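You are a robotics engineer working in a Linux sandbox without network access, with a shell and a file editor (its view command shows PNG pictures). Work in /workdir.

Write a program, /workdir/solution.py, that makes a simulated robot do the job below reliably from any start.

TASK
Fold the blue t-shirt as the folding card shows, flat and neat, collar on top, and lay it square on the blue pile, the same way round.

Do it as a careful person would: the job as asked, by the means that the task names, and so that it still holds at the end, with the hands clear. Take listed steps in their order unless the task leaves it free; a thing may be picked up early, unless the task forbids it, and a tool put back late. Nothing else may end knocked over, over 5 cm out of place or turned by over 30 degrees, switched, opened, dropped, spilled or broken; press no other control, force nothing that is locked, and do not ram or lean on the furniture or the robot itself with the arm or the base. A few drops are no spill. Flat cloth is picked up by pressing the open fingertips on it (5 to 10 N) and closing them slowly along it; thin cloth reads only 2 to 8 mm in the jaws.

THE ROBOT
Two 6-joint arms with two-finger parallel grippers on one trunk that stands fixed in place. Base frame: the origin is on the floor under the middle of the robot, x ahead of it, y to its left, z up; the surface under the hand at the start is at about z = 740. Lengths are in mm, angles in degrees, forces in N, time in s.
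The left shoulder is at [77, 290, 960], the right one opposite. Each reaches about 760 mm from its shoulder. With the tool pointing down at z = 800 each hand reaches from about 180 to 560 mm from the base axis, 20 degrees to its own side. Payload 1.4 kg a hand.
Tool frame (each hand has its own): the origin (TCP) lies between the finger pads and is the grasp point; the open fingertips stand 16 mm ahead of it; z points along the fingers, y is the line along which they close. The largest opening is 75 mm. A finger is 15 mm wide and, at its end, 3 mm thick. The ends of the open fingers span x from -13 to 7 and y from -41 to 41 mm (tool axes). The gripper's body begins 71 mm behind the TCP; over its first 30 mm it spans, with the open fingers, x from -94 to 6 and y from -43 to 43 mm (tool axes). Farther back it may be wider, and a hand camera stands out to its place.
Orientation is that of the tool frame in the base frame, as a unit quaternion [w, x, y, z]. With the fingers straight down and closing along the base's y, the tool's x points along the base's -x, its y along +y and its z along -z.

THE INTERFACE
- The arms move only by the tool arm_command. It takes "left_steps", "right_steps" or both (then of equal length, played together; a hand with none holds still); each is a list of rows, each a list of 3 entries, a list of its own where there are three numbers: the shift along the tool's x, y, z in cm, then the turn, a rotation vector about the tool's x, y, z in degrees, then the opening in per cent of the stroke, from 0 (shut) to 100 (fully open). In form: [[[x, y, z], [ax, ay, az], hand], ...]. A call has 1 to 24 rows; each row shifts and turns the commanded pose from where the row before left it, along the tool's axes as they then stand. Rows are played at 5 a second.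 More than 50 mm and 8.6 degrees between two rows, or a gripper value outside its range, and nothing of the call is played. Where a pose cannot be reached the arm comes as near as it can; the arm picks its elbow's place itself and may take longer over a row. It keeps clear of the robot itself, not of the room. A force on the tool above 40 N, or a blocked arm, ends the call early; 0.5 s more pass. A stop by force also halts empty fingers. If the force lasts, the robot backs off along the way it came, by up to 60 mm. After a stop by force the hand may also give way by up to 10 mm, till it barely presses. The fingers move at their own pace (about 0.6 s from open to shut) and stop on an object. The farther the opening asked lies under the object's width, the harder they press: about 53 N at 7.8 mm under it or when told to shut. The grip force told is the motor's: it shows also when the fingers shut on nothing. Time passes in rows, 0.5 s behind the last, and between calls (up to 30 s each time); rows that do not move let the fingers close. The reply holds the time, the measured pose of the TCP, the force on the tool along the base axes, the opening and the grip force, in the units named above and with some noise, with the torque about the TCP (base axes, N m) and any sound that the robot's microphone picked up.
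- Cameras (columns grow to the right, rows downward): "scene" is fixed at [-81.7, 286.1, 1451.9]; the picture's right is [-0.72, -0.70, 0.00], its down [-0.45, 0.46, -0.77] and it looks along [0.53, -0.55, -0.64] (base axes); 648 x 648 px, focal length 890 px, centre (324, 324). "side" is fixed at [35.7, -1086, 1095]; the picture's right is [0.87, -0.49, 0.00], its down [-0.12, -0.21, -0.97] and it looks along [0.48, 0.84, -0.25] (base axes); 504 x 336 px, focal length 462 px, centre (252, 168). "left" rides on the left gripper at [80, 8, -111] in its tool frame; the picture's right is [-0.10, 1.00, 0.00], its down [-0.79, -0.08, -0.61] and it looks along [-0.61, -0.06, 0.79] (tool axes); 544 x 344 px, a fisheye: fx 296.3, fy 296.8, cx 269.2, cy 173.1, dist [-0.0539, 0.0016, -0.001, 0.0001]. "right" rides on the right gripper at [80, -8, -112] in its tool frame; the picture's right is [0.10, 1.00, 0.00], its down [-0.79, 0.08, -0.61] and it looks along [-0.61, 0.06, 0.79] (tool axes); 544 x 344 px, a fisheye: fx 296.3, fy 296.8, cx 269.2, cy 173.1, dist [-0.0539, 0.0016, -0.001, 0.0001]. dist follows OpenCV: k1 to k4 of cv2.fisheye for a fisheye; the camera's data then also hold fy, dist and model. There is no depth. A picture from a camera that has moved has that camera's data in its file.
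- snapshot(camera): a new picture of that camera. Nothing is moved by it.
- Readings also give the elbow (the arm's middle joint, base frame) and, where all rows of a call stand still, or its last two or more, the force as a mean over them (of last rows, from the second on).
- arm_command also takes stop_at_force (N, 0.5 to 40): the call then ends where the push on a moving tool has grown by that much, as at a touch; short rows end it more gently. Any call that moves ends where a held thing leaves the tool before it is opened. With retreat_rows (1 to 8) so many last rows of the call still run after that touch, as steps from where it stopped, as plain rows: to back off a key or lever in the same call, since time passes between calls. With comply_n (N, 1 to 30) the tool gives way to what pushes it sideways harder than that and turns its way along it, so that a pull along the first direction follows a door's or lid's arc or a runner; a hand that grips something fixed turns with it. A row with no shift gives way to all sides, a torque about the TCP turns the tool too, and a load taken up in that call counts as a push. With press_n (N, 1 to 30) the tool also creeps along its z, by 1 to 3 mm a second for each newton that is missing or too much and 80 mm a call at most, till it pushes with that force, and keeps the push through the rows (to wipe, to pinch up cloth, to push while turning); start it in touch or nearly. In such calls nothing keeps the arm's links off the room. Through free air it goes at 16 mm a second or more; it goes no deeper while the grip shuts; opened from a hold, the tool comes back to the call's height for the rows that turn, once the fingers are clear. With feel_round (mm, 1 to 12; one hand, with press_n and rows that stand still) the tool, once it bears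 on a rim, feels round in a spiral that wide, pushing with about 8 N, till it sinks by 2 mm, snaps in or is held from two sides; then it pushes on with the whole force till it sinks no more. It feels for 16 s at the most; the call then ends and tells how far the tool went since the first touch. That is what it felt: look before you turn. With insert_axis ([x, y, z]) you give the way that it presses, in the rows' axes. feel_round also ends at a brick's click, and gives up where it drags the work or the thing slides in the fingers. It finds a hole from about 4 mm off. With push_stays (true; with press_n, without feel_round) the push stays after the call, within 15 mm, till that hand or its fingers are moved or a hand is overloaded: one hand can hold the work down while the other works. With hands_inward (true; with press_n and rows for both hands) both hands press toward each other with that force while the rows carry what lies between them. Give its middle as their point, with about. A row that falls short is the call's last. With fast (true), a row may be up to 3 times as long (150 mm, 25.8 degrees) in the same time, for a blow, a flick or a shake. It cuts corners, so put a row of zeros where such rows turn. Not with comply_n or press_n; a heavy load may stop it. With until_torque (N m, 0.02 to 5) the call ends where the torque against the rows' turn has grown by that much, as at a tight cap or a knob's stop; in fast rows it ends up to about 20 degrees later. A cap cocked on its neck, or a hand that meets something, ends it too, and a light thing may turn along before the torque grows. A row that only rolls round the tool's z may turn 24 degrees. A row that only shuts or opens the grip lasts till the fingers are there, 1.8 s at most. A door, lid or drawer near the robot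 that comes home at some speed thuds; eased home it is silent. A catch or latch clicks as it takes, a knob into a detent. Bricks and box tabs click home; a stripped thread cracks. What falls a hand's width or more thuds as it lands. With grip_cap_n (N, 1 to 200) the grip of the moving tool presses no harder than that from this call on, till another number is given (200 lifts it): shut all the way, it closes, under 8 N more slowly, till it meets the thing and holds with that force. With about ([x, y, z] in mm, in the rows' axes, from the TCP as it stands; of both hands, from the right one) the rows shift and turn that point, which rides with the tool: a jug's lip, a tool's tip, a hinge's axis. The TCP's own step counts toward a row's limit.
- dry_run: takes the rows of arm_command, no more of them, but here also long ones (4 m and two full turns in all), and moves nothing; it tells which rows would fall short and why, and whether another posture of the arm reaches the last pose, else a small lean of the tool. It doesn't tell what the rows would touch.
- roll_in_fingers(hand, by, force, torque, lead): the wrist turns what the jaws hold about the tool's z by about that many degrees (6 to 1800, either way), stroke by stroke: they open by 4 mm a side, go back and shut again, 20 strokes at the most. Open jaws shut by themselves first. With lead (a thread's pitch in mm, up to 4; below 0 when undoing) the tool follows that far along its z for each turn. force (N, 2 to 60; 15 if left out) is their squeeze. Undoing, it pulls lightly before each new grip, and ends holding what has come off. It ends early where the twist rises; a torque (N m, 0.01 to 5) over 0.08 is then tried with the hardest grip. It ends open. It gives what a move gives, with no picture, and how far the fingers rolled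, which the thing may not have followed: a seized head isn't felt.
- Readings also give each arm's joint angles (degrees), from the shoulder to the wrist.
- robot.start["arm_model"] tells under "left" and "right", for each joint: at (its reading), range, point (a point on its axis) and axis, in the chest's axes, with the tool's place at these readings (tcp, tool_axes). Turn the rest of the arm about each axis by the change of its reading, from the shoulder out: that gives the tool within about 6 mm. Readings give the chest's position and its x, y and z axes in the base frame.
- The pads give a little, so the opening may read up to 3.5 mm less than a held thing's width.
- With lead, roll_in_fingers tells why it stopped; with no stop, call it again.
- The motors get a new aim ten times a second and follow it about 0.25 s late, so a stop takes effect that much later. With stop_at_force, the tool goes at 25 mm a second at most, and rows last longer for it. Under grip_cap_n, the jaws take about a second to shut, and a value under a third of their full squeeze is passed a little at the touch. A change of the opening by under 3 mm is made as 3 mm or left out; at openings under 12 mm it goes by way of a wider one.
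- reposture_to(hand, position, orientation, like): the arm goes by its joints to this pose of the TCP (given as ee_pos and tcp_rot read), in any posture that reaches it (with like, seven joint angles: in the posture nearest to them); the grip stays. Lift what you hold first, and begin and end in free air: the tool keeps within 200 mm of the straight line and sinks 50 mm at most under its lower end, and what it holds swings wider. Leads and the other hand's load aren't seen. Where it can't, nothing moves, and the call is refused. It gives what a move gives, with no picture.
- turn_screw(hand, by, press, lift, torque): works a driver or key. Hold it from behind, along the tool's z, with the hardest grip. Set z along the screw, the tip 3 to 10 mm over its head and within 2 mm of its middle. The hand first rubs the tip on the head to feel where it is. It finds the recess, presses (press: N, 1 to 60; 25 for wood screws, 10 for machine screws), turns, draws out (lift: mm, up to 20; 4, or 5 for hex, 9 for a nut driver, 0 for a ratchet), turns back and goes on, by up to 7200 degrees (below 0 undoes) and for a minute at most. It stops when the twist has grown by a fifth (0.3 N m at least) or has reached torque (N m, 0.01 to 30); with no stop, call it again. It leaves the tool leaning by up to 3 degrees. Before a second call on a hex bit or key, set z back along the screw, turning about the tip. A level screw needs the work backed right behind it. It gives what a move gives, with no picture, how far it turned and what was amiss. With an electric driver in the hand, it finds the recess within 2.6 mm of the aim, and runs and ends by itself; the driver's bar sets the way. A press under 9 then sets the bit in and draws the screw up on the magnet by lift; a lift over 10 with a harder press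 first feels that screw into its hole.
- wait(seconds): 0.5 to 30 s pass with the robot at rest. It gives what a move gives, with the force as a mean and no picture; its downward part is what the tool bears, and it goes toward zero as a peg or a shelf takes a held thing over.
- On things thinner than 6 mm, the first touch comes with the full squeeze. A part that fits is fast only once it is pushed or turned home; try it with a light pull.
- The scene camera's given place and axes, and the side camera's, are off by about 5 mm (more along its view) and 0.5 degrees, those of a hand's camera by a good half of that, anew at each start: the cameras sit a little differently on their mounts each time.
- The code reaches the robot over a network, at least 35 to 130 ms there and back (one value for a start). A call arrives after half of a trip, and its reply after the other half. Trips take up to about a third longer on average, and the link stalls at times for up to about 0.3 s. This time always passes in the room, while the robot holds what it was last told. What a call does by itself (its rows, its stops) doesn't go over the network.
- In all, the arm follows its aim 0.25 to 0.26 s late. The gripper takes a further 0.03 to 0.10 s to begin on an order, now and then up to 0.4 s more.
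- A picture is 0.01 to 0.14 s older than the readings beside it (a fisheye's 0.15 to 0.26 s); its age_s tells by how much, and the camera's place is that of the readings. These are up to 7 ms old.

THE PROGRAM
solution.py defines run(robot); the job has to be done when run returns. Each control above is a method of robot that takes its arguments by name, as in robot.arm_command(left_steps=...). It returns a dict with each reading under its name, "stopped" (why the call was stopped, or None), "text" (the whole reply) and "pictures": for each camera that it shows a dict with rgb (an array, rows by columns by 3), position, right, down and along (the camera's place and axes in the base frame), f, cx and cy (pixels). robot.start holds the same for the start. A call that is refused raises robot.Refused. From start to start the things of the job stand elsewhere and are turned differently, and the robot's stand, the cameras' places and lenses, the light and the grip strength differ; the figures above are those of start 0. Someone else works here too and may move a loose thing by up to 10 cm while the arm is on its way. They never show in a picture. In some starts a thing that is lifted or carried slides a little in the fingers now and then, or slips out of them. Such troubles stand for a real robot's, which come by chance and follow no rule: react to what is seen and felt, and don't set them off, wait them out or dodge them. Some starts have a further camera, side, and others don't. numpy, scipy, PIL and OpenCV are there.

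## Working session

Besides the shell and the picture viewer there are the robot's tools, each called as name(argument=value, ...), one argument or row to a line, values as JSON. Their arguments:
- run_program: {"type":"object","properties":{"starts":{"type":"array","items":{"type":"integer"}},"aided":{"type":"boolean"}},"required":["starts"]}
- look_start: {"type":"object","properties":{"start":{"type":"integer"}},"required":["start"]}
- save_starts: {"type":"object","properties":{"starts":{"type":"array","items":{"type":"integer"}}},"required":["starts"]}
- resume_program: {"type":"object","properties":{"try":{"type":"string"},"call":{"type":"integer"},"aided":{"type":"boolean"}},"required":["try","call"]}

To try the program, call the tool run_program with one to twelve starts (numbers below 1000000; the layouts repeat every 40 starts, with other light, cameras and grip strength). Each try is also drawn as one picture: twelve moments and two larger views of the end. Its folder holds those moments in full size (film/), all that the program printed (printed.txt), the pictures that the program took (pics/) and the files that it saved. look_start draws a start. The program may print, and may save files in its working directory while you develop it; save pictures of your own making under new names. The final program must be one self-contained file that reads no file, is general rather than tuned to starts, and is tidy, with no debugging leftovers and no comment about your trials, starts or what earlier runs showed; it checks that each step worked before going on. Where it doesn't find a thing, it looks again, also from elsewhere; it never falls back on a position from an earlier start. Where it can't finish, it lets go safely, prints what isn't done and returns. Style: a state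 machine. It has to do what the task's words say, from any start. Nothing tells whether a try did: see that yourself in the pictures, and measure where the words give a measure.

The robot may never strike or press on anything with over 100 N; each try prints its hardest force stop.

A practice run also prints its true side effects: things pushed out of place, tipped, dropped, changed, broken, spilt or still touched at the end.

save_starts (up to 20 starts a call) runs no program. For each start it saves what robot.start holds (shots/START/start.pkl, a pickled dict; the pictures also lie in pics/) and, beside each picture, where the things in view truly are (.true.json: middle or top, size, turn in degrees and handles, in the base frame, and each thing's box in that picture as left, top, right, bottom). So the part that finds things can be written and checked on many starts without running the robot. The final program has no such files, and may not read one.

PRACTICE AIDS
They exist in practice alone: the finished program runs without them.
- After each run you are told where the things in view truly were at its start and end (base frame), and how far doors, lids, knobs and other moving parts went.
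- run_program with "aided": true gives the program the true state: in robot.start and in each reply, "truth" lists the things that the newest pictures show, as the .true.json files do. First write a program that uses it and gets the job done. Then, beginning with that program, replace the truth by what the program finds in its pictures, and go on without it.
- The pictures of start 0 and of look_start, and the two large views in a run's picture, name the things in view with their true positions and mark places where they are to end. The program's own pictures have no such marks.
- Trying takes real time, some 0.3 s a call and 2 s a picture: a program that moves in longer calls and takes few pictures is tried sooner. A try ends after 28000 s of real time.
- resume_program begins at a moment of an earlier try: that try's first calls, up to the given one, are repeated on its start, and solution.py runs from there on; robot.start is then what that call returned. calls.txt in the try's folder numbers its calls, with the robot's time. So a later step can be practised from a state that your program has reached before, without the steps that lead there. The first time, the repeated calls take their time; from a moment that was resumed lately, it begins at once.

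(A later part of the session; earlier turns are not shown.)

```bash
cd /workdir; cat prog/a_base.py prog/b_arms.py
```

```text
"""Fold the t-shirt as the card shows and lay it, print up, on the pile.

The job is a state machine (class Job).  Each state looks at the cloth, does
one step and names the state that checks it.  Lengths are in mm, angles in
degrees and forces in N.
"""
import re
from collections import Counter, namedtuple

import cv2
import numpy as np
from scipy.optimize import least_squares
from scipy.spatial.transform import Rotation

TABLE = 739.0
UP = np.array([0.0, 0.0, 1.0])
HANDS = ("left", "right")
SIDE = {"left": 1, "right": -1}
HAND_ON = {1: "left", -1: "right"}
OTHER = {"left": "right", "right": "left"}


class GiveUp(Exception):
    """The job can't be carried on; the message says why."""


# --------------------------------------------------------------------------
# Geometry
# --------------------------------------------------------------------------

def dot(a, b):
    return (a * b).sum(-1)


def norm(vector):
    return np.linalg.norm(vector, axis=-1)


def unit(vector):
    return vector / np.maximum(norm(vector), 1e-9)[..., None]


def turn(vector):
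    """Rotation matrix of a rotation vector."""
    return Rotation.from_rotvec(vector, degrees=True).as_matrix()


def turn_between(first, second):
    """Rotation vector from one set of axes to another, in the first."""
    return Rotation.from_matrix(first.T @ second).as_rotvec(degrees=True)


def toward(angle):
    return np.array([np.cos(np.radians(angle)), np.sin(np.radians(angle)), 0.0])


def heading(vector):
    return np.degrees(np.arctan2(vector[1], vector[0]))


def wrap(angle):
    return (angle + 180) % 360 - 180


def ease(share):
    return (1 - np.cos(np.pi * share)) / 2


def shares(count):
    """Equal steps from just above 0 to 1."""
    return np.arange(1, count + 1) / count


def mix(first, second, share):
    return np.asarray(first, float) * (1 - share) + np.asarray(second, float) * share


def signed_distance(polygon, points):
    """Distance of 2D points from a polygon, below zero inside it."""
    edge = np.roll(polygon, -1, 0) - polygon
    offset = points[:, None] - polygon
    along = np.clip(dot(offset, edge) / np.maximum(dot(edge, edge), 1e-9), 0, 1)
    distance = norm(offset - along[..., None] * edge).min(1)
    spans = (offset[..., 1] < 0) != (offset[..., 1] < edge[:, 1])
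    slope = edge[:, 0] / np.where(edge[:, 1] == 0, 1e-9, edge[:, 1])
    crossings = (spans & (offset[..., 0] < offset[..., 1] * slope)).sum(1)
    return np.where(crossings % 2, -distance, distance)


def box_distance(outside):
    """Distance from a box, given how far a point is outside each pair of its faces."""
    return norm(np.maximum(outside, 0)) + np.minimum(outside.max(-1), 0)


class Frame:
    """A garment's place on a level top: u runs to its collar, v to the left."""

    def __init__(self, origin, angle, level=TABLE):
        self.origin = np.array([origin[0], origin[1], level], float)
        self.angle = float(angle)
        self.u, self.v = toward(angle), toward(angle + 90)

    def __call__(self, u, v, height=0.0):
        return self.origin + u * self.u + v * self.v + height * UP

    def moved(self, u, v, angle=0.0):
        return Frame(self(u, v), self.angle + angle, self.origin[2])

    def towards(self, other, share):
        return Frame(mix(self.origin, other.origin, share),
                     mix(self.angle, other.angle, share), self.origin[2])

    def place(self, outline):
        """Base x, y of points given as u, v."""
        return self.origin[:2] + outline @ np.array([self.u[:2], self.v[:2]])

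    def local(self, points):
        """u, v of points given in the base frame."""
        return (points[..., :2] - self.origin[:2]) @ np.array([self.u[:2], self.v[:2]]).T


# --------------------------------------------------------------------------
# The arms: reach, clearance and motion
# --------------------------------------------------------------------------

SHOULDER = {"left": np.array([60.0, 300.0, 960.0]), "right": np.array([60.0, -300.0, 960.0])}
UPPER_ARM, FOREARM, WRIST, TOOL_LENGTH, TOOL_OFFSET = 264.0, 252.3, 74.0, 166.3, 44.0
FOREARM_BEND = 13.76
FINGERTIP = np.array([0.0, 0.0, 16.0])
FINGERS_DOWN = np.diag([-1.0, 1.0, -1.0])
STIFFNESS = np.array([80, 80, 80, 10, 10, 10]) * 1000.0    # N mm per radian
FRICTION_LAG = np.radians([0.2, 1.0, 0.55, 0.85, 0.6, 1.3])
OPEN, EMPTY = 75.0, 0.9                                    # jaw openings

# Balls that cover a half-open hand (x, y, z in tool axes, radius), and the arm before it.
HAND_BALLS = np.array(
    [[80, 0, -111, 24], [45, 0, -120, 12], [-44, 0, -120, 33], [-44, 0, -155, 33], [-30, 0, -55, 16]]
    + [[x, y, -86, 20] for x in (-78, -44, -10) for y in (-28, 28)] + [[-45, y, -52, 20] for y in (-35, 35)], float)
RADII = np.r_[[58] * 9, 48, 42, 42, HAND_BALLS[:, 3]]
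TRUNK_MIDDLE, TRUNK_HALF = np.array([30.0, 0.0, 835.0]), np.array([130.0, 470.0, 58.0])
CARD_LEAN = np.radians(18)
ANGLE_GRID = np.stack(np.meshgrid(*[np.arange(-3.0, 4.0)] * 3), -1).reshape(-1, 3)

# A point of a hand's path: fingertips, (yaw, tilt, lean), opening, force that the fingertips exert.
NO_FORCE = np.zeros(3)
Way = namedtuple("Way", "tip angles gap force", defaults=(NO_FORCE,))


def between(first, second, share):
    return Way(*(mix(a, b, share) for a, b in zip(first, second)))


def stride(first, second):
    """How many rows at full speed lie between two points of a path."""
    return max(norm(second.tip - first.tip) / 43, norm(np.subtract(second.angles, first.angles)) / 7.5)


def tool_axes(angles):
    """Tool axes for rows of (yaw, tilt, lean); all zero is fingers straight down."""
    yaw, tilt, lean = np.atleast_2d(angles).T
    return Rotation.from_euler("ZXY", np.c_[yaw, lean, -tilt], degrees=True).as_matrix() @ FINGERS_DOWN


def hand_angles(axes):
    yaw, lean, tilt = Rotation.from_matrix(axes @ FINGERS_DOWN).as_euler("ZXY", degrees=True)
    return np.array([yaw, -tilt, lean])


class Card(namedtuple("Card", "foot half_width")):
    """The folding card: it leans back from its front edge, on whose middle the frame foot lies."""

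    def distance(self, points):
        """How far points are from it, below zero inside it."""
        u, v = np.moveaxis(self.foot.local(points), -1, 0)
        front = (points[..., 2] - TABLE) * np.sin(CARD_LEAN) - u * np.cos(CARD_LEAN)
        return box_distance(np.stack([front, abs(v) - self.half_width], -1))


NO_CARD = Card(Frame((2000, 0), 0), 0)


class Posture:
    """An arm's joints (as they read) and links for each of several hand angles at one fingertip place."""

    def __init__(self, hand, tip, angles, offsets):
        self.axes = tool_axes(angles)
        self.tcp = tip - self.axes @ FINGERTIP
        x, z = self.axes[..., 0], self.axes[..., 2]
        wrist = self.tcp - TOOL_LENGTH * z - TOOL_OFFSET * x
        out = unit((wrist - SHOULDER[hand]) * [1, 1, 0])
        across = np.cross(UP, out)
        link = unit(z - dot(z, across)[:, None] * across)
        link_x = np.cross(across, link)
        knuckle, shoulder = wrist - WRIST * link, SHOULDER[hand] + 20 * out
        span = knuckle - shoulder
        self.stretch = norm(span)
        bend = np.arccos(np.clip((self.stretch ** 2 - UPPER_ARM ** 2 - FOREARM ** 2)
                                 / (2 * UPPER_ARM * FOREARM), -1, 1))
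        rise = (np.arctan2(dot(span, out), span[:, 2])
                - np.arctan2(FOREARM * np.sin(bend), UPPER_ARM + FOREARM * np.cos(bend)))
        pitch = np.arctan2(dot(link, out), link[:, 2]) % (2 * np.pi)
        self.joints = np.degrees(np.stack([
            np.arctan2(out[:, 1], out[:, 0]), rise, bend, pitch - rise - bend - np.radians(FOREARM_BEND),
            np.arcsin(np.clip(dot(z, across), -1, 1)),
            np.arctan2(dot(x, np.cross(z, link_x)), dot(x, link_x))], 1)) - offsets
        elbow = shoulder + UPPER_ARM * (np.sin(rise)[:, None] * out + np.cos(rise)[:, None] * UP)
        self.hinges = [(UP, SHOULDER[hand]), (across[0], shoulder[0]), (across[0], elbow[0]),
                       (across[0], knuckle[0]), (np.cross(link[0], across[0]), wrist[0]), (z[0], wrist[0])]
        crook = mix(elbow, knuckle, 0.25) + 45 * np.cross(unit(knuckle - elbow), across)
        arm = ([mix(shoulder, elbow, s) for s in (0.3, 0.5, 0.7, 0.85, 1)]
               + [mix(crook, knuckle, s) for s in (0, 0.25, 0.5, 0.75, 1)] + [wrist, wrist - 60 * link_x])
        gripper = self.tcp[:, None] + np.einsum("nij,mj->nmi", self.axes, HAND_BALLS[:, :3])
        self.balls = np.concatenate([np.stack(arm, 1), gripper], 1)

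    def trouble(self, card, other):
        """By how much each posture oversteps the reach or comes too near to something."""
        limits = 3 * (abs(self.joints[:, 3:]) - [83, 75, 108]).max(1)
        low, radii = self.balls[:, 5:], RADII[5:]
        gaps = [low[..., 2] - TABLE - radii - 6, box_distance(abs(low - TRUNK_MIDDLE) - TRUNK_HALF) - radii - 16,
                self.card_gaps(card)]
        if other is not None:
            gaps.append((norm(self.balls[:, :, None] - other) - RADII[:, None] - RADII).min(-1) - 24)
        return np.max([self.stretch - 499, 170 - self.stretch, limits] + [-g.min(1) for g in gaps], 0)

    def card_gaps(self, card):
        """The room that each ball has to spare before it comes too near to the card."""
        return card.distance(self.balls) - RADII - 14

    def jacobian(self):
        return np.array([np.r_[np.cross(axis, self.tcp[0] - point), axis] for axis, point in self.hinges]).T


class Arms:
    """Plays fingertip paths, allowing for the joints' give and for what their readings are off by."""

    PARKED = {"left": np.array([300.0, 330.0, 910.0]), "right": np.array([290.0, -310.0, 910.0])}

    def __init__(self, robot):
        self.robot = robot
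        self.reading = robot.start
        self.card = NO_CARD
        self.offsets = {hand: np.zeros(6) for hand in HANDS}  # true joint angles less those read
        self.drift = {hand: np.zeros(6) for hand in HANDS}    # which way each joint last went
        self.trim = {hand: np.zeros(3) for hand in HANDS}     # what the aim is found to miss by
        self.aim = {hand: self.read(hand) for hand in HANDS}
        self.way = {hand: self.felt(hand) for hand in HANDS}

    def read(self, hand):
        w, x, y, z = self.reading[hand + "_tcp_rot"]
        return np.array(self.reading[hand + "_ee_pos"], float), Rotation.from_quat([x, y, z, w]).as_matrix()

    def gap(self, hand):
        return self.reading[hand + "_finger_gap"]

    def force(self, hand):
        return np.array(self.reading[hand + "_ft_force"], float)

    def levers(self, hand):
        """How a degree at each joint turns and shifts the tool, in its own axes."""
        tcp, axes = self.read(hand)
        jacobian = self.posture(hand, tcp + axes @ FINGERTIP, hand_angles(axes)).jacobian()
        return np.vstack([axes.T @ jacobian[3:], axes.T @ np.radians(jacobian[:3])])

    def felt(self, hand):
        """Where a hand is, by its readings."""
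        (tcp, axes), error = self.read(hand), self.levers(hand) @ self.offsets[hand]
        tcp, axes = tcp + axes @ error[3:], axes @ turn(error[:3])
        return Way(tcp + axes @ FINGERTIP, hand_angles(axes), self.gap(hand))

    def posture(self, hand, tip, angles):
        return Posture(hand, tip, angles, self.offsets[hand])

    def reachable(self, hand, tip, wanted, weights=(1, 1, 1), near=None, other=None):
        """The hand angles nearest to those wanted that the arm can take, and the trouble left."""
        wanted = np.array(wanted, float)
        if near is None or abs(wanted - near).max() < 15:
            trouble = self.posture(hand, tip, wanted).trouble(self.card, other)[0]
            if trouble <= 0:
                return wanted, trouble
        best = wanted if near is None else near
        for step in (25, 10, 4, 1.5) if near is None else (4, 4, 1.5):
            angles = best + ANGLE_GRID * step
            troubles = self.posture(hand, tip, angles).trouble(self.card, other)
            choice = (norm((angles - wanted) * weights) + 6 * np.maximum(troubles, 0)).argmin()
            best, trouble = angles[choice], troubles[choice]
        return best, trouble

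    def settle(self, hands, axes=(1, 1, 1)):
        """Take what the hands miss their places by out of the moves that follow."""
        for hand in hands:
            self.trim[hand] = self.trim[hand] + np.clip(self.way[hand].tip - self.felt(hand).tip, -12, 12) * axes

    def travel(self, goals, weights=(1, 1, 1)):
        """Go straight to the goals (hand: Way) through free air, starting and ending gently."""
        ends, count = {}, 0
        for hand, goal in goals.items():
            self.trim[hand] = np.zeros(3)
            goal = goal._replace(angles=self.reachable(hand, goal.tip, goal.angles, weights)[0])
            if stride(self.way[hand], goal) > 0.1 or abs(goal.gap - self.way[hand].gap) > 2:
                ends[hand], count = goal, max(count, int(1.3 * stride(self.way[hand], goal)) + 2)
        return not ends or self.move({hand: [between(self.way[hand], end, mix(share, ease(share), 0.5))
                                             for share in shares(count)] for hand, end in ends.items()})

    def parked(self, hand):
        return Way(self.PARKED[hand], (0, 0, 0), OPEN)

    def move(self, paths, weights=(1, 1, 1)):
        """Follow paths (hand: list of Way, equally long).  False if that was cut short."""
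        hands = sorted(paths, key=SIDE.get)
        aims, starts = [], [self.way[hand] for hand in hands]
        for ends in zip(*(paths[hand] for hand in hands)):
            for share in shares(int(max(map(stride, starts, ends))) + 1):
                aim = {}
                for hand, start, end in zip(hands, starts, ends):
                    aim[hand] = self.plan(hand, between(start, end, share), weights, mind_other=hand == hands[-1])
                aims.append(aim)
            starts = ends
        return self.play(aims)

    def plan(self, hand, way, weights, mind_other):
        """The pose to command for the next point of a path."""
        last, other = self.way[hand], self.way[OTHER[hand]]
        balls = self.posture(OTHER[hand], other.tip, other.angles).balls[0] if mind_other else None
        angles = self.reachable(hand, way.tip, way.angles, weights, last.angles, balls)[0]
        posture = self.posture(hand, way.tip, angles)
        moved = posture.joints[0] - self.posture(hand, last.tip, last.angles).joints[0]
        self.drift[hand] = np.clip(self.drift[hand] + moved / 0.7, -1, 1)
        jacobian = posture.jacobian()
        lead = jacobian @ (self.drift[hand] * FRICTION_LAG + way.force @ jacobian[:3] / STIFFNESS
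                           - np.radians(self.offsets[hand]))
        self.way[hand] = way._replace(angles=angles)
        return (posture.tcp[0] + lead[:3] + self.trim[hand],
                turn(np.degrees(lead[3:])) @ posture.axes[0], float(way.gap))

    def rows(self, aims):
        """Rows of arm_command that lead through the aims, and the aim that each belongs to."""
        rows, poses, at = [], [], dict(self.aim)
        for index, aim in enumerate(aims):
            steps = {hand: (goal[0] - at[hand][0], turn_between(at[hand][1], goal[1])) for hand, goal in aim.items()}
            count = int(np.ceil(max(max(norm(shift) / 49, norm(spin) / 8.5, 1) for shift, spin in steps.values())))
            for _ in range(count):
                row = {}
                for hand, (shift, spin) in steps.items():
                    tcp, axes = at[hand]
                    row[hand] = [(axes.T @ shift / count / 10).tolist(), (spin / count).tolist(),
                                 float(np.clip(100 * aim[hand][2] / OPEN, 0, 100))]
                    at[hand] = tcp + shift / count, axes @ turn(spin / count)
                rows.append(row)
                poses.append((index, dict(at)))
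        return rows, poses

    def play(self, aims):
        while aims:
            rows, poses = self.rows(aims)
            count = int(np.ceil(len(rows) / np.ceil(len(rows) / 24)))
            self.reading = self.robot.arm_command(
                **{hand + "_steps": [row[hand] for row in rows[:count]] for hand in aims[0]})
            stop = self.reading["stopped"]
            short = dict(re.findall(r"(left|right) hand out of reach[^\n]*?row (\d+)", self.reading["text"]))
            cut = [int(row) for row in list(short.values()) + re.findall(r"in row (\d+)", stop or "")]
            played = min(cut + [count])
            index, self.aim = poses[played - 1]
            for hand in aims[0] if stop else short:
                self.aim[hand] = self.read(hand)
            holding = all(self.gap(hand) > EMPTY for hand in aims[0])
            if stop and not ("left the tool" in stop and holding):
                self.way.update({hand: self.felt(hand)._replace(gap=aims[index][hand][2]) for hand in aims[0]})
                return False
            unfinished = not cut and played < len(poses) and poses[played][0] == index
            aims = aims[index if unfinished else index + 1:]
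        return True
```

```bash
cd /workdir; cat prog/d_job.py | sed -n 1,330p
```

```text
# --------------------------------------------------------------------------
# Handling cloth
# --------------------------------------------------------------------------

# A pinch near an edge of the cloth: the inner finger lands depth inside the edge.
# borders are the lines along which the cloth is expected to end there, for a last look.
Grip = namedtuple("Grip", "edge inward depth opening angles borders", defaults=((),))
# How a cloth is pinched: its height loose and pressed, the push, how far the hand
# follows the outer finger (1 leaves the inner one still), and the least good opening.
Stuff = namedtuple("Stuff", "loose pressed force follow thinnest")
ONE_LAYER = Stuff(3, -1, 8.5, 1.0, EMPTY)
TWO_LAYERS = Stuff(10, -1, 10.0, 0.5, 2.4)
ALL_LAYERS = Stuff(25, 1, 11.5, 0.5, 3.9)
BUNDLE = ALL_LAYERS._replace(loose=35, pressed=6)
TOUCH = 2.0        # the push with which a hand first settles on the cloth
HEEL = 10.0        # a tilted finger touches this far behind the middle of its end
NEAREST = 236.0    # nearer to the trunk than this x, a hand can't pinch a hem
# The arch in which cloth is laid over: its height against a half circle's, how much lower its second half is, rows.
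Arch = namedtuple("Arch", "rise flatten rows")


def off_trunk(tip, room=NEAREST - 30):
    return np.r_[max(tip[0], room), tip[1:]]


class Hands:
    """Pinching, laying over and pushing cloth on the table."""

    def __init__(self, arms, eyes):
        self.arms, self.eyes = arms, eyes

    def approach(self, goals, weights=(1, 1, 1)):
        """Bring hands to their goals and a hand without one out of the way."""
        goals = {hand: goals.get(hand) or self.arms.parked(hand) for hand in HANDS}
        for _ in range(3):
            if self.arms.travel(goals, weights):
                return
            self.let_go()
        raise GiveUp("a hand was stopped on its way")

    def let_go(self, hands=HANDS, gap=36.0):
        """Open where the hands are and rise clear."""
        ways = {hand: way._replace(force=NO_FORCE, gap=max(gap, way.gap))
                for hand, way in self.arms.way.items() if hand in hands}
        self.arms.move({hand: [way, way, way._replace(tip=way.tip + 70 * UP)] for hand, way in ways.items()})

    def edge_shift(self, hand, grip, level):
        """How far off its expected place the hand sees the cloth; None if its edge isn't there."""
        view, depths = self.eyes.view(hand), np.arange(-40.0, 41.0)
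        normals, shifts = [], []
        for start, end in grip.borders:
            normal = toward(heading(end - start) + 90)
            normal *= np.sign(normal[:2] @ ((grip.edge + grip.depth * grip.inward)[:2] - start))
            lines = mix(start, end, shares(24)[:, None])[:, None] + np.outer(depths, normal[:2])
            cloth, shown = (view.sample(mask, lines, level) for mask in (view.cloth, view.shown))
            edges = np.cumsum(shown * 1 - cloth * 2, 1).argmax(1)
            found = [depths[at] + 0.5 for at, blue, seen in zip(edges, cloth, shown)
                     if 6 <= at < len(depths) - 7 and seen[at - 5:at + 7].all()
                     and blue[at + 1:].sum() > 0.8 * seen[at + 1:].sum()]
            if len(found) >= 6:
                normals.append(normal)
                shifts.append(np.median(found))
            elif not shifts:
                return None
        return np.linalg.pinv(normals) @ shifts

    def press(self, ways, force, weights):
        """Bear down on the cloth until each hand reads that force.  Gives the pushes that do it, or None."""
        def bear(pushes, steps, rest):
            goals = {hand: way._replace(force=-pushes[hand] * UP) for hand, way in ways.items()}
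            return self.arms.move({hand: [between(self.arms.way[hand], goal, share) for share in shares(steps)]
                                   + [goal] * rest for hand, goal in goals.items()}, weights)

        descent = max(norm(way.tip - self.arms.way[hand].tip) for hand, way in ways.items())
        if not bear({hand: TOUCH for hand in ways}, int(descent / 5) + 1, 0):
            return None
        pushes = {hand: min(force - self.arms.force(hand)[2], force / 2) + TOUCH / 2 for hand in ways}
        for _ in range(4):
            if not bear(pushes, 2, 2):
                return None
            missing = {hand: force - self.arms.force(hand)[2] for hand in ways}
            pushes = {hand: pushes[hand] + missing[hand] for hand in ways}
            if max(map(abs, missing.values())) < 2.5:
                break
        return pushes

    def pinch(self, grips, stuff, harder=0.0, weights=(4, 3, 8)):
        """Press the open fingertips on the cloth and close them along it.

        Gives how far each edge lay off its expected place, or None (with the hands clear) without a good hold.
        """
        arms, angles, closing = self.arms, {}, {}
        off = {hand: np.zeros(3) for hand in grips}
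        for hand, grip in grips.items():
            lowest = grip.edge + grip.inward * grip.depth / 2 - 8 * UP
            angles[hand] = arms.reachable(hand, lowest, grip.angles, weights)[0]
            closing[hand] = toward(angles[hand][0] + 90) * np.sign(toward(angles[hand][0] + 90) @ grip.inward)

        def way(hand, height, shut=0.0, push=0.0):
            grip = grips[hand]
            depth = grip.depth - 1 - grip.opening / 2 * (1 - shut * stuff.follow)
            height += HEEL * abs(np.sin(np.radians(angles[hand][1])))
            return Way(grip.edge + off[hand] + depth * closing[hand] + height * UP, angles[hand],
                       grip.opening * (1 - shut), -push * UP)

        def hover(hand, height):
            """As wide open as the trunk and the card allow, for a free view."""
            above, low = way(hand, height), way(hand, stuff.loose)
            by_trunk = (above.tip[0] - NEAREST + 28) / max(abs(closing[hand][0]), 0.1)
            by_card = 18 + arms.posture(hand, low.tip, low.angles).card_gaps(arms.card).min()
            return above._replace(gap=np.clip(2 * min(by_trunk, by_card), above.gap, OPEN))

        self.approach({hand: hover(hand, 80) for hand in grips}, weights)
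        arms.move({hand: [hover(hand, stuff.loose + 20)] * 2 for hand in grips}, weights)
        arms.settle(grips, (1, 1, 0))
        for hand, grip in grips.items():
            if len(grip.borders):
                off[hand] = self.edge_shift(hand, grip, grip.edge[2] + min(stuff.loose / 2 + 1, 6))
            if off[hand] is None:
                self.let_go(grips)
                return None
        arms.move({hand: [way(hand, stuff.loose + height) for height in (20, 17, 14)] for hand in grips}, weights)
        pushes = self.press({hand: way(hand, stuff.pressed) for hand in grips}, stuff.force + harder, weights)
        if pushes and arms.move({hand: [way(hand, stuff.pressed, shut, pushes[hand]) for shut in np.r_[0, shares(6), 1]]
                                 for hand in grips}, weights):
            if all(arms.gap(hand) > max(EMPTY, stuff.thinnest - harder) for hand in grips):
                return off
        self.let_go(grips)
        return None

    def lay_over(self, goals, arch, release, weights=(1, 1, 1), bow=np.zeros(3)):
        """Carry what is pinched in an arch to the goals and let it slide off the fingers there."""
        arms, paths, leaving = self.arms, {}, {}
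        for hand, goal in goals.items():
            start = arms.way[hand]
            arms.trim[hand] = np.zeros(3)
            span = (goal.tip - start.tip) * [1, 1, 0]
            paths[hand] = []
            for share in shares(arch.rows):
                height = arch.rise * norm(span) / 2 * np.sin(np.pi * share)
                height *= 1 - arch.flatten * max(0, 2 * ease(share) - 1) ** 0.7
                tip = mix(start.tip, goal.tip, ease(share)) + height * UP + bow * np.sin(np.pi * ease(share))
                paths[hand].append(Way(tip, mix(start.angles, goal.angles, share), 0))
            leaving[hand] = [(goal.tip + onward * unit(span) + up * UP, gap) for onward, up, gap in release]
        starts = {hand: arms.way[hand]._replace(force=NO_FORCE) for hand in goals}
        if not self.carry(paths, weights):
            self.put_back(starts)
            return False
        self.release(leaving, weights)
        return True

    def carry(self, paths, weights):
        """Follow paths with cloth in the hands.  False if that was cut short or the cloth was lost."""
        return self.arms.move(paths, weights) and all(self.arms.gap(hand) > EMPTY for hand in paths)

    def release(self, leaving, weights):
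        """Open the hands on their way through the places given (hand: list of fingertips and opening)."""
        paths = {hand: [Way(off_trunk(tip), self.arms.way[hand].angles, gap) for tip, gap in steps]
                 for hand, steps in leaving.items()}
        if not self.arms.move(paths, weights):
            self.let_go(leaving)

    def put_back(self, starts):
        """After a slip: lay what is still held back where it was taken, and let go."""
        if any(self.arms.gap(hand) > EMPTY for hand in starts):
            paths = {}
            for hand, start in starts.items():
                here = self.arms.way[hand]
                paths[hand] = [Way(mix(here.tip, start.tip + 8 * UP, share) + 40 * np.sin(np.pi * share) * UP,
                                   mix(here.angles, start.angles, share), 0) for share in shares(12)]
            self.arms.move(paths)
        self.let_go(starts)

    def push(self, start, goal, spots, stuff, force, gap, count, tilt=0.0):
        """Press open hands on the cloth and slide it from one frame to another.

        spots holds each hand's u, v and yaw in the moving frame.
        """
        weights = (3, 2, 4)

        def way(hand, frame, height, push=0.0, drag=0.0):
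            u, v, yaw = spots[hand]
            onward = unit(goal(u, v) - start(u, v)) * min(1, norm(goal(u, v) - start(u, v)) / 40)
            return Way(frame(u, v, height), (frame.angle + yaw, tilt, 0), gap, drag * onward - push * UP)

        self.approach({hand: way(hand, start, stuff.loose + 70) for hand in spots}, weights)
        frames = [start.towards(goal, (share + ease(share)) / 2) for share in shares(count)] + [goal]
        self.arms.move({hand: [way(hand, start, stuff.loose + 5)] for hand in spots}, weights)
        pushes = self.press({hand: way(hand, start, stuff.pressed) for hand in spots}, force, weights)
        if pushes and self.arms.move({hand: [way(hand, frame, stuff.pressed, pushes[hand], 0.6 * force)
                                             for frame in frames] for hand in spots}, weights):
            self.arms.settle(spots, (1, 1, 0))
            self.arms.move({hand: [self.arms.way[hand]] for hand in spots}, weights)
        self.let_go(spots)


# --------------------------------------------------------------------------
# The job
# --------------------------------------------------------------------------

# Where a hand presses to slide the spread shirt (u, v).
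HEM_SPOT, SLEEVE_SPOT = (30.0, 130.0), (325.0, 200.0)
# Folding a side: where its sleeve is taken (u, v), the line over which that is laid, and its way there.
CUFF = (335.0, 252.5)
CREASE = {1: ((0.0, 63.0), (400.0, 94.0)), -1: ((0.0, 65.0), (400.0, 96.0))}
SLEEVE_ARCH, SLEEVE_BOW = Arch(0.68, 0.4, 12), 40.0
# Folding the hem up: it is taken so far inside its sides and its edge, with this opening,
# and laid at this u from this height.
HEM_INSET, HEM_DEPTH, HEM_OPENING, HEM_END, HEM_HEIGHT = 15.0, 41.0, 36.0, 409.0, 33.0
# Taking the folded shirt: so far inside its sides and its fold, with this opening.
FOLD_INSET, FOLD_DEPTH, FOLD_OPENING = 26.0, 37.0, 59.0
TILT_AT_PINCH, TILT_HANGING, TILT_AT_END = (34, 28), (50, 28), (40, 28)    # left hand, right hand
CARRY_WEIGHTS = (1.5, 1, 1)
# Laying it on the pile: the hands go from one u, v to the other, starting this much lower than the shirt is long.
FAR_END, NEAR_END, DIP = np.array([124.0, 10.0]), np.array([-80.0, -2.0]), 41.0
# A folded shirt's print lies at this u; the shirt counts as square within this many mm.
PRINT_PLACE, SQUARE = -21.0, 8.0
SQUARE_FORCE = 11.0
# Letting go: rows of (onward, up, opening), and for the fold of (back, outward, up, opening).
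FLAP_RELEASE = ((4, 0, 10), (10, 0, 22), (16, 0, 32), (24, 6, 32), (30, 25, 32), (30, 70, 32))
HEM_RELEASE = ((3, 0, 10), (9, 2, 20), (16, 5, 28), (24, 12, 28), (22, 35, 28), (0, 70, 28))
FOLD_RELEASE = ((0, 0, 0, 12), (0, 0, 0, 24), (2, 6, 3, 36), (4, 24, 20, 36), (4, 40, 80, 36))


class Hold:
    """Both hands' hold on the fold.  They keep their places on the shirt, and keep it taut."""

    def __init__(self, arms, collar):
        self.starts = {hand: arms.way[hand]._replace(force=NO_FORCE) for hand in HANDS}
        left, right = (way.tip for way in self.starts.values())
        self.middle, self.apart = (left + right) / 2, norm(left - right) / 2 + 4
        tips = np.array([arms.felt(hand).tip for hand in HANDS])
        shirt = Frame(tips.mean(0), heading(collar - tips.mean(0)))
        # How much nearer to the collar the left hand is than the middle; half of what is read is error.
        self.ahead = 0.45 * shirt.local(tips)[0, 0]
        self.angle = wrap(shirt.angle + 180)
        self.pose = None                        # the last of the poses that the hands went through
        arms.trim = {hand: np.zeros(3) for hand in HANDS}

    def paths(self, poses):
        """The hands' paths for poses: the middle between them, its heading, the way to the collar, their tilts."""
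        return {hand: [Way(place + side * (self.apart * toward(angle + 90) + self.ahead * unit(onward)),
                           (angle - 90 * side, tilts[HANDS.index(hand)], 0), 0)
                       for place, angle, onward, tilts in poses]
                for hand, side in SIDE.items()}


class Job:
    """The states of the job.  Each is a method that returns the next one, or None at the end."""

    def __init__(self, robot):
        self.arms = Arms(robot)
        self.eyes = Eyes(robot, self.arms)
        self.hands = Hands(self.arms, self.eyes)
        self.tries, self.misses = Counter(), 0
        self.left_to_do = ["fold the sides in", "fold the hem up", "lay the shirt on the pile"]
        self.shirt = self.bundle = self.pile = self.top = None
        self.folded, self.widths = (), {}
        self.size = FOLDED_SIZE
        self.free = self.table_edge = self.stray = self.stage = self.marks = self.hold = None

    def attempt(self, what, limit):
        """Count an attempt; gives the number of earlier ones."""
        self.tries[what] += 1
        if self.tries[what] > limit:
            raise GiveUp("could not " + what)
        return self.tries[what] - 1

    def done(self, step):
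        if step in self.left_to_do:
            self.left_to_do.remove(step)

    # ---- Finding things

    def found(self, success):
        """Count the looks in a row that found nothing."""
        self.misses = 0 if success else self.misses + 1
        return success

    def elsewhere(self):
        """How far to the left of their usual places the hands look from, after such looks."""
        return (0, 60, -60)[self.misses % 3]

    def survey(self):
        """Find the spread shirt, the pile and the free table, and learn the cameras' errors."""
        attempt = self.attempt("find the shirt and the pile", 5)
        near_edge, middle = ((240, 0), (330, 0), (240, -120), (240, 120), (420, 0))[attempt]
        views = self.eyes.overview(near_edge, middle, 230)
        everywhere = np.ones(MAP_CELLS.shape[:2], bool)
        shirt, score = TopMap(views).search(shirt_outline(), range(-44, 45, 4), everywhere)
        if score < 0.55:
            return self.survey
        shirt = self.calibrate(views, shirt, (45, 28, 14, 7))
        all_views = views + self.eyes.side_views(shirt(220, 0))
        self.shirt = shirt = self.calibrate(all_views, shirt, (24, 12, 6))
        under_shirt = TopMap.covered(shirt.place(shirt_outline()), 12)
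        aside = ~TopMap.covered(shirt.place(shirt_outline()), 90)
        raised = TopMap(views, TABLE + PILE_HEIGHT / 2)
        raised.cloth &= ~under_shirt
        pile, score = raised.search(folded_outline(), range(-40, 41, 5), aside & (MAP_CELLS[..., 0] < 620))
        if score < 0.45:
            return self.survey
        self.pile = self.fit_pile(views, pile)
        top = TopMap(views)
        self.table_edge = front_edge(top.wood)
        in_front = shirt.local(MAP_CELLS)[..., 0] < 60
        under_pile = TopMap.covered(self.pile.place(folded_outline()), 10)
        self.free = (top.wood | under_shirt | in_front) & ~under_pile
        taken = TopMap(all_views).wood | TopMap.covered(shirt.place(shirt_outline()), 4) | under_pile
        self.arms.card = find_card(all_views, ~taken & (MAP_CELLS[..., 0] > 400))
        return self.draw_near

    def calibrate(self, views, shirt, gates):
        """Learn the joints' and the cameras' errors from the spread shirt.  Gives its frame."""
        x, errors = fit_solid(views, lambda x: shirt_solid(shirt.moved(*x)), (30, 30, 5), UNKNOWN_VIEW, gates, trust=6)
        self.eyes.learn(views, errors)
        return shirt.moved(*x)

    @staticmethod
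    def fit_pile(views, guess):
        x = fit_solid(views, lambda x: pile_solid(guess.moved(*x)), (25, 25, 10))[0]
        return Frame(guess(x[0], x[1]), guess.angle + x[2], TABLE + PILE_HEIGHT)

    def inspect_shirt(self):
        """See where the shirt lies and which of its sides are in."""
        self.attempt("fold the sides in", 14)
        views = self.eyes.overview(self.shirt.origin[0], self.shirt(200, 0)[1] + self.elsewhere())
        top = TopMap(views)
        top.cloth &= ~TopMap.covered(self.pile.place(folded_outline()), 40)
        nearby = norm(MAP_CELLS - self.shirt.origin[:2]) < 140
```

```bash
cd /workdir; cat prog/d_job.py | sed -n 331,700p
```

```text
        angles = self.shirt.angle + np.arange(-18, 19, 3)
        matches = {sides: top.search(shirt_outline(sides), angles, nearby) for sides in ((), (1,), (-1,), (1, -1))}
        self.folded = max(matches, key=lambda sides: matches[sides][1])
        guess, score = matches[self.folded]
        if not self.found(score > 0.45):
            return self.inspect_shirt
        x = fit_solid(views, lambda x: shirt_solid(guess.moved(*x[:3]), self.folded, 92 + x[3:5], 92 + x[5:7]),
                      (20, 15, 4, 10, 10, 10, 10), trust=2)[0]
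        self.shirt, self.widths = guess.moved(*x[:3]), {1: 92 + x[3:5], -1: 92 + x[5:7]}
        self.stray = self.stray_point(top)
        if self.stray is not None:
            return self.tuck_in
        if len(self.folded) < 2:
            return self.fold_side
        self.done("fold the sides in")
        return self.make_room if self.hem_room() < 0 else self.fold_hem

    def stray_point(self, top):
        """u, v of the cloth that sticks out farthest from a folded side, if any does."""
        cloth = cv2.morphologyEx(top.cloth.astype(np.uint8), cv2.MORPH_OPEN, np.ones((3, 3)))
        patch = cv2.connectedComponents(cloth)[1]
        under_strip = TopMap.covered(self.shirt.place(shirt_outline((1, -1))))
        points = self.shirt.local(MAP_CELLS[patch == np.bincount(patch[under_strip & (cloth > 0)]).argmax()])
        points = points[np.isin(np.sign(points[:, 1]), self.folded) & (abs(points[:, 1]) < 280)
                        & (abs(points[:, 0] - SHIRT_LENGTH / 2) < SHIRT_LENGTH / 2 + 40)]
        out = points[abs(points[:, 1]) > mix(103, 118, points[:, 0] / SHIRT_LENGTH)]
        if len(out) < 6:
            return None
        tips = out[abs(out[:, 1]) > abs(out[:, 1]).max() - 8]
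        return tips[norm(tips - np.median(tips, 0)).argmin()]

    # ---- Folding

    @staticmethod
    def reach(shirt, u, v):
        """How far the arm that has farther to go must reach for the point u, v of its own side."""
        return max(norm((shirt(u, side * v) - SHOULDER[HAND_ON[side]])[:2]) for side in (1, -1))

    def strain(self, shirt):
        """By how much folding the sleeves would overstretch an arm, with the shirt in this place."""
        return max(self.reach(shirt, CUFF[0], 235) - 565, self.reach(shirt, CUFF[0], -60) - 655)

    def cuff_room(self, shirt):
        return min(self.arms.card.distance(shirt(CUFF[0], side * CUFF[1])) for side in (1, -1))

    def draw_near(self):
        """Slide the spread shirt over the free table, if it lies too far off or against the card."""
        shirt, outline = self.shirt, shirt_outline()
        if self.strain(shirt) < 18 and self.cuff_room(shirt) > 14:
            return self.fold_side
        blocked = ~(self.free | TopMap.covered(shirt.place(outline), 35))

        def cost(goal):
            return (max(self.strain(goal), -5) + max(50 - self.cuff_room(goal), 0) * 0.7
                    + norm(goal.origin - shirt.origin) / 8 + abs(goal.angle - shirt.angle) / 2)

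        def fits(goal):
            border = goal.place(outline)
            return (self.table_edge.local(border)[:, 0].min() > 5 and border[:, 0].min() > 170
                    and np.sum(TopMap.covered(border, 35) & blocked) < 12)

        goals = [Frame(shirt.origin + (dx, dy, 0), shirt.angle + angle)
                 for dx in range(-100, 1, 10) for dy in range(-100, 101, 10) for angle in range(-12, 13, 4)]
        goal = next(filter(fits, sorted(goals, key=cost)), shirt)
        if cost(goal) > cost(shirt) - 8:
            return self.fold_side
        back, aside = shirt.local(goal(SHIRT_LENGTH / 2, 0)) - (SHIRT_LENGTH / 2, 0)
        lead = int(np.sign(aside)) if abs(aside) > 1.5 * abs(back) else 0
        if lead and norm((shirt(SLEEVE_SPOT[0], lead * SLEEVE_SPOT[1]) - SHOULDER[HAND_ON[lead]])[:2]) > 620:
            self.pull(shirt.moved(back, 0), 0)
        self.pull(goal, lead)
        return self.inspect_shirt

    def pull(self, goal, lead):
        """Slide the spread shirt by the edge that leads: a side (lead is 1 or -1), or else the hem."""
        spots = {}
        for hand, side in SIDE.items():
            u, v = HEM_SPOT[0], HEM_SPOT[1] * (lead or side)
            u += max(0, NEAREST + 8 - min(self.shirt(u, v)[0], goal(u, v)[0]))
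            spots[hand] = (SLEEVE_SPOT[0], side * SLEEVE_SPOT[1], 0) if side == lead else (u, v, -60 * side)
        self.hands.push(self.shirt, goal, spots, ONE_LAYER, 4.5, 60, 10)
        self.shirt = goal

    def fold_side(self):
        """Take a sleeve by its cuff and lay it over; the side of the shirt follows it."""
        side = 1 if -1 in self.folded else -1
        hand, shirt = HAND_ON[side], self.shirt
        retries = self.attempt("fold the %s sleeve in" % hand, 4)
        grip = Grip(shirt(CUFF[0], side * CUFF[1]), -side * shirt.v, 22 + 3 * retries, 34,
                    (shirt.angle + 15 * side, 0, 0), [shirt.place(HALF_SHIRT[at:at + 2] * [1, side]) for at in (3, 5)])
        off = self.hands.pinch({hand: grip}, ONE_LAYER, retries / 2, (2, 1, 8))
        if off:
            tip = self.across_crease(self.arms.way[hand].tip - off[hand], side) + off[hand]
            goal = Way(np.r_[tip[:2], TABLE + 10], (shirt.angle - 15 * side, 0, 0), 0)
            self.hands.lay_over({hand: goal}, SLEEVE_ARCH, FLAP_RELEASE, bow=-SLEEVE_BOW * shirt.u)
        return self.inspect_shirt

    def across_crease(self, point, side):
        start, end = (self.shirt(u, side * v) for u, v in CREASE[side])
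        across = np.cross(UP, unit(end - start))
        return point - 2 * across * dot(point - start, across)

    def tuck_in(self):
        """Lay a corner that stayed out over onto the strip."""
        retries = self.attempt("tuck in what sticks out", 4)
        (u, v), shirt = self.stray, self.shirt
        side = int(np.sign(v))
        hand = HAND_ON[side]
        grip = Grip(shirt(np.clip(u, 14, 400), v), -side * shirt.v, 30, 36, (shirt.angle, 0, 0))
        held = self.hands.pinch({hand: grip}, ONE_LAYER._replace(loose=8, follow=0.5), retries / 2, (2, 1, 8))
        if held:
            goal = Way(self.across_crease(self.arms.way[hand].tip, side) + 10 * UP, grip.angles, 0)
            self.hands.lay_over({hand: goal}, Arch(0.8, 0.0, 9), FLAP_RELEASE)
        return self.inspect_shirt

    def hem_room(self):
        """How much nearer to the trunk the hem could lie and still be pinched."""
        return min(self.shirt(HEM_DEPTH - HEM_OPENING / 2, v)[0] for v in (-70, 70)) - NEAREST

    def make_room(self):
        """Slide the strip away from the trunk, by its far end."""
        self.attempt("make room at the hem", 3)
        goal = self.shirt.moved(18 - self.hem_room(), 0)
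        self.hands.push(self.shirt, goal, {hand: (345, 62 * SIDE[hand], -90 * SIDE[hand]) for hand in HANDS},
                        TWO_LAYERS._replace(loose=25), 4.5, 60, 8, 30)
        self.shirt = goal
        return self.inspect_shirt

    def fold_hem(self):
        """Take the hem's corners with both hands and lay them at the collar."""
        retries = self.attempt("fold the hem up", 5)
        shirt, left, right = self.shirt, self.widths[1], self.widths[-1]
        middle, apart = (left - right) / 2, np.clip((left[0] + right[0]) / 2 - HEM_INSET, 50, 85)
        tilt = 30 + 0.6 * max(66 - apart, 0)
        grips = {}
        for side in (1, -1):
            width = self.widths[side][0]
            borders = np.array([[(0, 20), (0, width - 8)], [(12, width), (70, width)]]) * [1, side]
            grips[HAND_ON[side]] = Grip(shirt(0, middle[0] + side * apart), shirt.u, HEM_DEPTH, HEM_OPENING,
                                        (shirt.angle - 90 * side, tilt, 0), shirt.place(borders))
        if not self.hands.pinch(grips, TWO_LAYERS, retries * 0.8):
            return self.inspect_shirt
        apart = norm(self.arms.way["left"].tip - self.arms.way["right"].tip) / 2
        pull = min(1.1 * (self.reach(shirt, HEM_END - HEM_DEPTH, apart) - 575), self.hem_room() + 8)
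        if pull > 12:
            ways = {hand: self.arms.way[hand]._replace(force=NO_FORCE) for hand in HANDS}
            self.arms.move({hand: [way._replace(tip=way.tip + 12 * UP - pull * share * shirt.u)
                                   for share in np.linspace(0, 1, 7)] for hand, way in ways.items()}, (2, 3, 1))
            shirt = self.shirt = shirt.moved(-pull, 0)
        goals = {HAND_ON[side]: Way(shirt(HEM_END - HEM_DEPTH, middle[1] + side * apart, HEM_HEIGHT),
                                    (shirt.angle - 90 * side, tilt, 15 * side), 0) for side in (1, -1)}
        if not self.hands.lay_over(goals, Arch(0.75, 0.0, 16), HEM_RELEASE, (2, 3, 1)):
            return self.inspect_shirt
        self.bundle = shirt.moved(SHIRT_LENGTH - FOLDED_SIZE[0] / 2, middle.mean())
        return self.inspect_bundle

    # ---- Turning the bundle round and laying it on the pile

    def inspect_bundle(self):
        """Measure the folded shirt, and see whether it lies ready to be taken by its fold."""
        self.attempt("turn the folded shirt round", 12)
        views = self.eyes.overview(self.bundle.origin[0] - 150, self.bundle.origin[1] + self.elsewhere(), 190)
        top = TopMap(views, TABLE + 12)
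        top.cloth &= ~TopMap.covered(self.pile.place(folded_outline()), 20)
        guess, score = top.search(folded_outline(self.size), self.bundle.angle + np.arange(-40, 41, 4),
                                  norm(MAP_CELLS - self.bundle.origin[:2]) < 140)
        if not self.found(score > 0.45):
            return self.inspect_bundle
        x = fit_solid(views, lambda x: bundle_solid(guess.moved(*x[:3]), self.size + x[3:]),
                      (20, 20, 10, 20, 15, 15))[0]
        self.bundle, self.size = guess.moved(*x[:3]), self.size + x[3:]
        self.done("fold the hem up")
        self.stage = self.turning_place()
        if abs(wrap(self.bundle.angle - 180)) < 14 and norm(self.bundle.origin - self.stage) < 45:
            return self.find_pile
        return self.turn_bundle

    def turning_place(self):
        """A place between the arms with room to turn the folded shirt."""
        radius = norm(self.size[:2]) / 2
        places = MAP_CELLS[::2, ::2].reshape(-1, 2)
        places = places[norm(places - (400, -20)) < 200]
        room = np.minimum(signed_distance(self.pile.place(folded_outline()), places) - 30,
                          self.table_edge.local(places)[:, 0] - 10)
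        cost = norm(places - (400, -20)) + 5 * np.maximum(radius - room, 0)
        return np.r_[places[cost.argmin()], TABLE]

    def turn_bundle(self):
        """Slide the folded shirt to that place, or turn it there, under a flat-pressed open hand."""
        bundle = self.bundle
        hand = min(HANDS, key=lambda hand: norm(bundle.origin - SHOULDER[hand]))
        far = norm(bundle.origin - self.stage) > 60
        angle = 0 if far else np.clip(wrap(180 - bundle.angle) * 1.05, -100, 100)
        outward = heading(self.stage - SHOULDER[hand])
        self.bundle = Frame(self.stage, bundle.angle + angle)
        self.hands.push(bundle, self.bundle, {hand: (0, 0, outward - angle / 2 - bundle.angle)},
                        BUNDLE, 5 if far else 8, OPEN, max(10, int(abs(angle) / 6)))
        self.bundle = Frame(self.stage, bundle.angle + 0.85 * angle)
        return self.inspect_bundle

    def pile_views(self):
        """The pile as the fixed camera sees it, and from two places above it."""
        hand = HAND_ON[int(np.sign(self.pile.origin[1]))]
        views = [self.eyes.view("scene")]
        for v in (-55 * SIDE[hand], 55 * SIDE[hand]):
            tip = self.pile(-90, v + self.elsewhere(), 185 + abs(self.elsewhere()) / 2)
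            tip[0] = max(tip[0], 240)
            self.hands.approach({hand: Way(tip, (self.pile.angle / 2, 0, 0), OPEN)})
            views.append(self.eyes.view(hand))
        return views

    def find_pile(self):
        """Measure the pile from near by."""
        self.attempt("find the pile", 6)
        views = self.pile_views()
        top = TopMap(views, TABLE + PILE_HEIGHT / 2)
        top.cloth &= ~TopMap.covered(self.bundle.place(folded_outline(self.size)), 20)
        guess, score = top.search(folded_outline(), self.pile.angle + np.arange(-24, 25, 4),
                                  norm(MAP_CELLS - self.pile.origin[:2]) < 160)
        if not self.found(score > 0.45):
            return self.find_pile
        expected, self.pile = self.pile, self.fit_pile(views, guess)
        self.marks = self.pile_marks(views)
        return self.find_pile if norm(self.pile.origin - expected.origin) > 45 else self.pick_up

    def pile_marks(self, views):
        """u, v of the print on the pile, for each camera that sees it."""
        found = {view.camera: find_print(view, self.pile, 0) for view in views}
        return {camera: place[:2] for camera, place in found.items() if place is not None}

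    def pick_up(self):
        """Take the folded shirt by the corners of its fold and lift it till it hangs."""
        retries = self.attempt("pick up the folded shirt", 5)
        bundle, fold, width = self.bundle, -self.size[0] / 2, self.size[1] / 2
        borders = np.array([[(fold, 15), (fold, width - 22)], [(fold + 25, width), (fold + 80, width)]])
        depth = FOLD_DEPTH + 3 * min(retries, 2)
        grips = {hand: Grip(bundle(fold, -side * (width - FOLD_INSET)), bundle.u, depth, FOLD_OPENING,
                            (wrap(bundle.angle + 180) - 90 * side, TILT_AT_PINCH[HANDS.index(hand)], -2 * side),
                            bundle.place(borders * [1, -side])) for hand, side in SIDE.items()}
        if not self.hands.pinch(grips, ALL_LAYERS, retries * 0.7):
            return self.inspect_bundle
        hold = self.hold = Hold(self.arms, collar=bundle(-fold, 0))
        onward = toward(hold.angle + 180)
        poses = [(hold.middle + 90 * (1 - np.cos(share * np.pi / 2)) * onward + 310 * share * UP,
                  hold.angle, mix(onward, -UP, share), TILT_AT_PINCH) for share in shares(9)]
        return self.carry_to_pile if self.take_through(poses) else self.put_down

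    def take_through(self, poses):
        self.hold.pose = poses[-1]
        return self.hands.carry(self.hold.paths(poses), CARRY_WEIGHTS)

    def put_down(self):
        """A hand has lost the folded shirt: bring it back to where it was taken."""
        self.hands.put_back(self.hold.starts)
        return self.inspect_bundle

    def off_pile(self, short, aside):
        """The frame of a shirt that lies short of the pile's, with its collar end off to the left."""
        return self.pile.moved(-short, aside / 2, np.degrees(aside / self.size[0]))

    def landing(self):
        """Where the shirt is laid: on the pile's own frame, or nearer if the arms don't reach its far end."""
        for short in range(0, 120, 5):
            frame = self.off_pile(short, -np.sign(self.pile.origin[1]) * min(0.6 * short, 45))
            paths = self.hold.paths([(frame(*FAR_END, self.size[0]), frame.angle, -UP, TILT_HANGING)])
            if all(self.arms.reachable(hand, way.tip, way.angles, CARRY_WEIGHTS)[1] < 11
                   for hand, (way,) in paths.items()):
                break
        return frame

    def carry_to_pile(self):
        """Bring the hanging shirt over the pile's far end, and see that the pile is still in its place."""
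        self.attempt("reach the pile", 4)
        frame = self.top = self.landing()
        place, angle, _, tilts = self.hold.pose
        above = frame(*FAR_END, self.size[0] + 22)
        poses = [(mix(place, above, ease(share)), mix(angle, frame.angle, ease(share)), -UP,
                  mix(tilts, TILT_HANGING, share)) for share in shares(16)]
        if not self.take_through(poses):
            return self.put_down
        marks = self.pile_marks([self.eyes.view(camera) for camera in self.marks])
        moves = [marks[camera] - mark for camera, mark in self.marks.items() if camera in marks]
        if len(moves) > 1 and min(norm(move) for move in moves) > 20 and norm(moves[0] - moves[1]) < 30:
            self.pile = self.pile.moved(*moves[0])
            return self.carry_to_pile
        return self.lay_on_pile

    def lay_on_pile(self):
        """Let the collar down on the pile's far end and draw the fold back to its near end: print up."""
        frame, length = self.top, self.size[0]
        nearest = max((NEAREST - 36 + self.hold.apart * abs(frame.u[1]) - frame.origin[0]) / frame.u[0],
                      frame.local(self.pile(-128, 0))[0])
        poses = [(frame(*FAR_END, length), frame.angle, -UP, TILT_HANGING)]
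        for share in np.r_[0, shares(18)]:
            back, up = mix((share, 1 - share), toward(90 - 90 * share)[:2], 0.4)
            u, v = mix(FAR_END, NEAR_END, back)
            poses.append((frame(max(u, nearest), v, mix(20, length - DIP, up)), frame.angle,
                          mix(-UP, frame.u, share), mix(TILT_HANGING, TILT_AT_END, share)))
        self.take_through(poses)
        self.hands.release({hand: [(self.arms.way[hand].tip - back * frame.u + out * side * frame.v + up * UP, gap)
                                   for back, out, up, gap in FOLD_RELEASE] for hand, side in SIDE.items()},
                           CARRY_WEIGHTS)
        return self.square_up if norm(frame.origin - self.pile.origin) > 40 else self.inspect_pile

    def inspect_pile(self):
        """See by its print, and by what overhangs at the shoulders, whether the shirt lies square on the pile."""
        self.attempt("lay the shirt square on the pile", 7)
        self.hands.approach({})
        views = self.pile_views()[1:]
        seen = [place for place in (find_print(view, self.pile, PRINT_HEIGHT) for view in views) if place is not None]
        if not self.found(bool(seen)):
            return self.inspect_pile
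        u, v, angle = np.mean(seen, 0)
        short, aside = max(PRINT_PLACE - u, 0), 0.7 * (v + 100 * np.radians(angle))
        left, right, near = overhangs(views, self.pile)
        if np.isfinite(left - right):
            aside = 0.65 * (left - right) + np.clip(aside / 2, -5, 5)
        if near > 8:
            short = (short + near - 4) / 2
        self.top = self.off_pile(short, aside)
        miss = max(short, abs(aside))
        if miss > SQUARE and self.tries["square up"] < 4:
            return self.square_up
        if miss < 20:
            self.done("lay the shirt on the pile")
        return None

    def square_up(self):
        """Slide the shirt into line under an open hand pressed on its chest."""
        retries = self.attempt("square up", 4)
        top, pile = self.top, self.pile
        spot = 20 if pile.local(top.origin)[0] < -12 else 38
        way = pile(spot, 0) - top(spot, 0)
        # The layers shear before the shirt slides, most of all lengthwise, and spring back afterwards.
        slack = 5 + 2 * retries + abs(unit(way) @ pile.u) * np.clip(14 - norm(way) / 4, 0, 10)
        goal = Frame(pile.origin + slack * unit(way), pile.angle, pile.origin[2])
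        self.hands.push(top, goal, {HAND_ON[int(np.sign(pile.origin[1]))]: (spot, 0, 0)}, BUNDLE, SQUARE_FORCE, OPEN,
                        max(8, int(norm(way) / 7)))
        return self.inspect_pile


def run(robot):
    job = Job(robot)
    state = job.survey
    try:
        while state:
            state = state()
    except (GiveUp, robot.Refused) as reason:
        print("Stopping:", reason)
        job.hands.let_go()
    job.arms.travel({hand: job.arms.parked(hand) for hand in HANDS})
    print("Not done: " + "; ".join(job.left_to_do) if job.left_to_do else "The shirt is folded and on the pile.")
```

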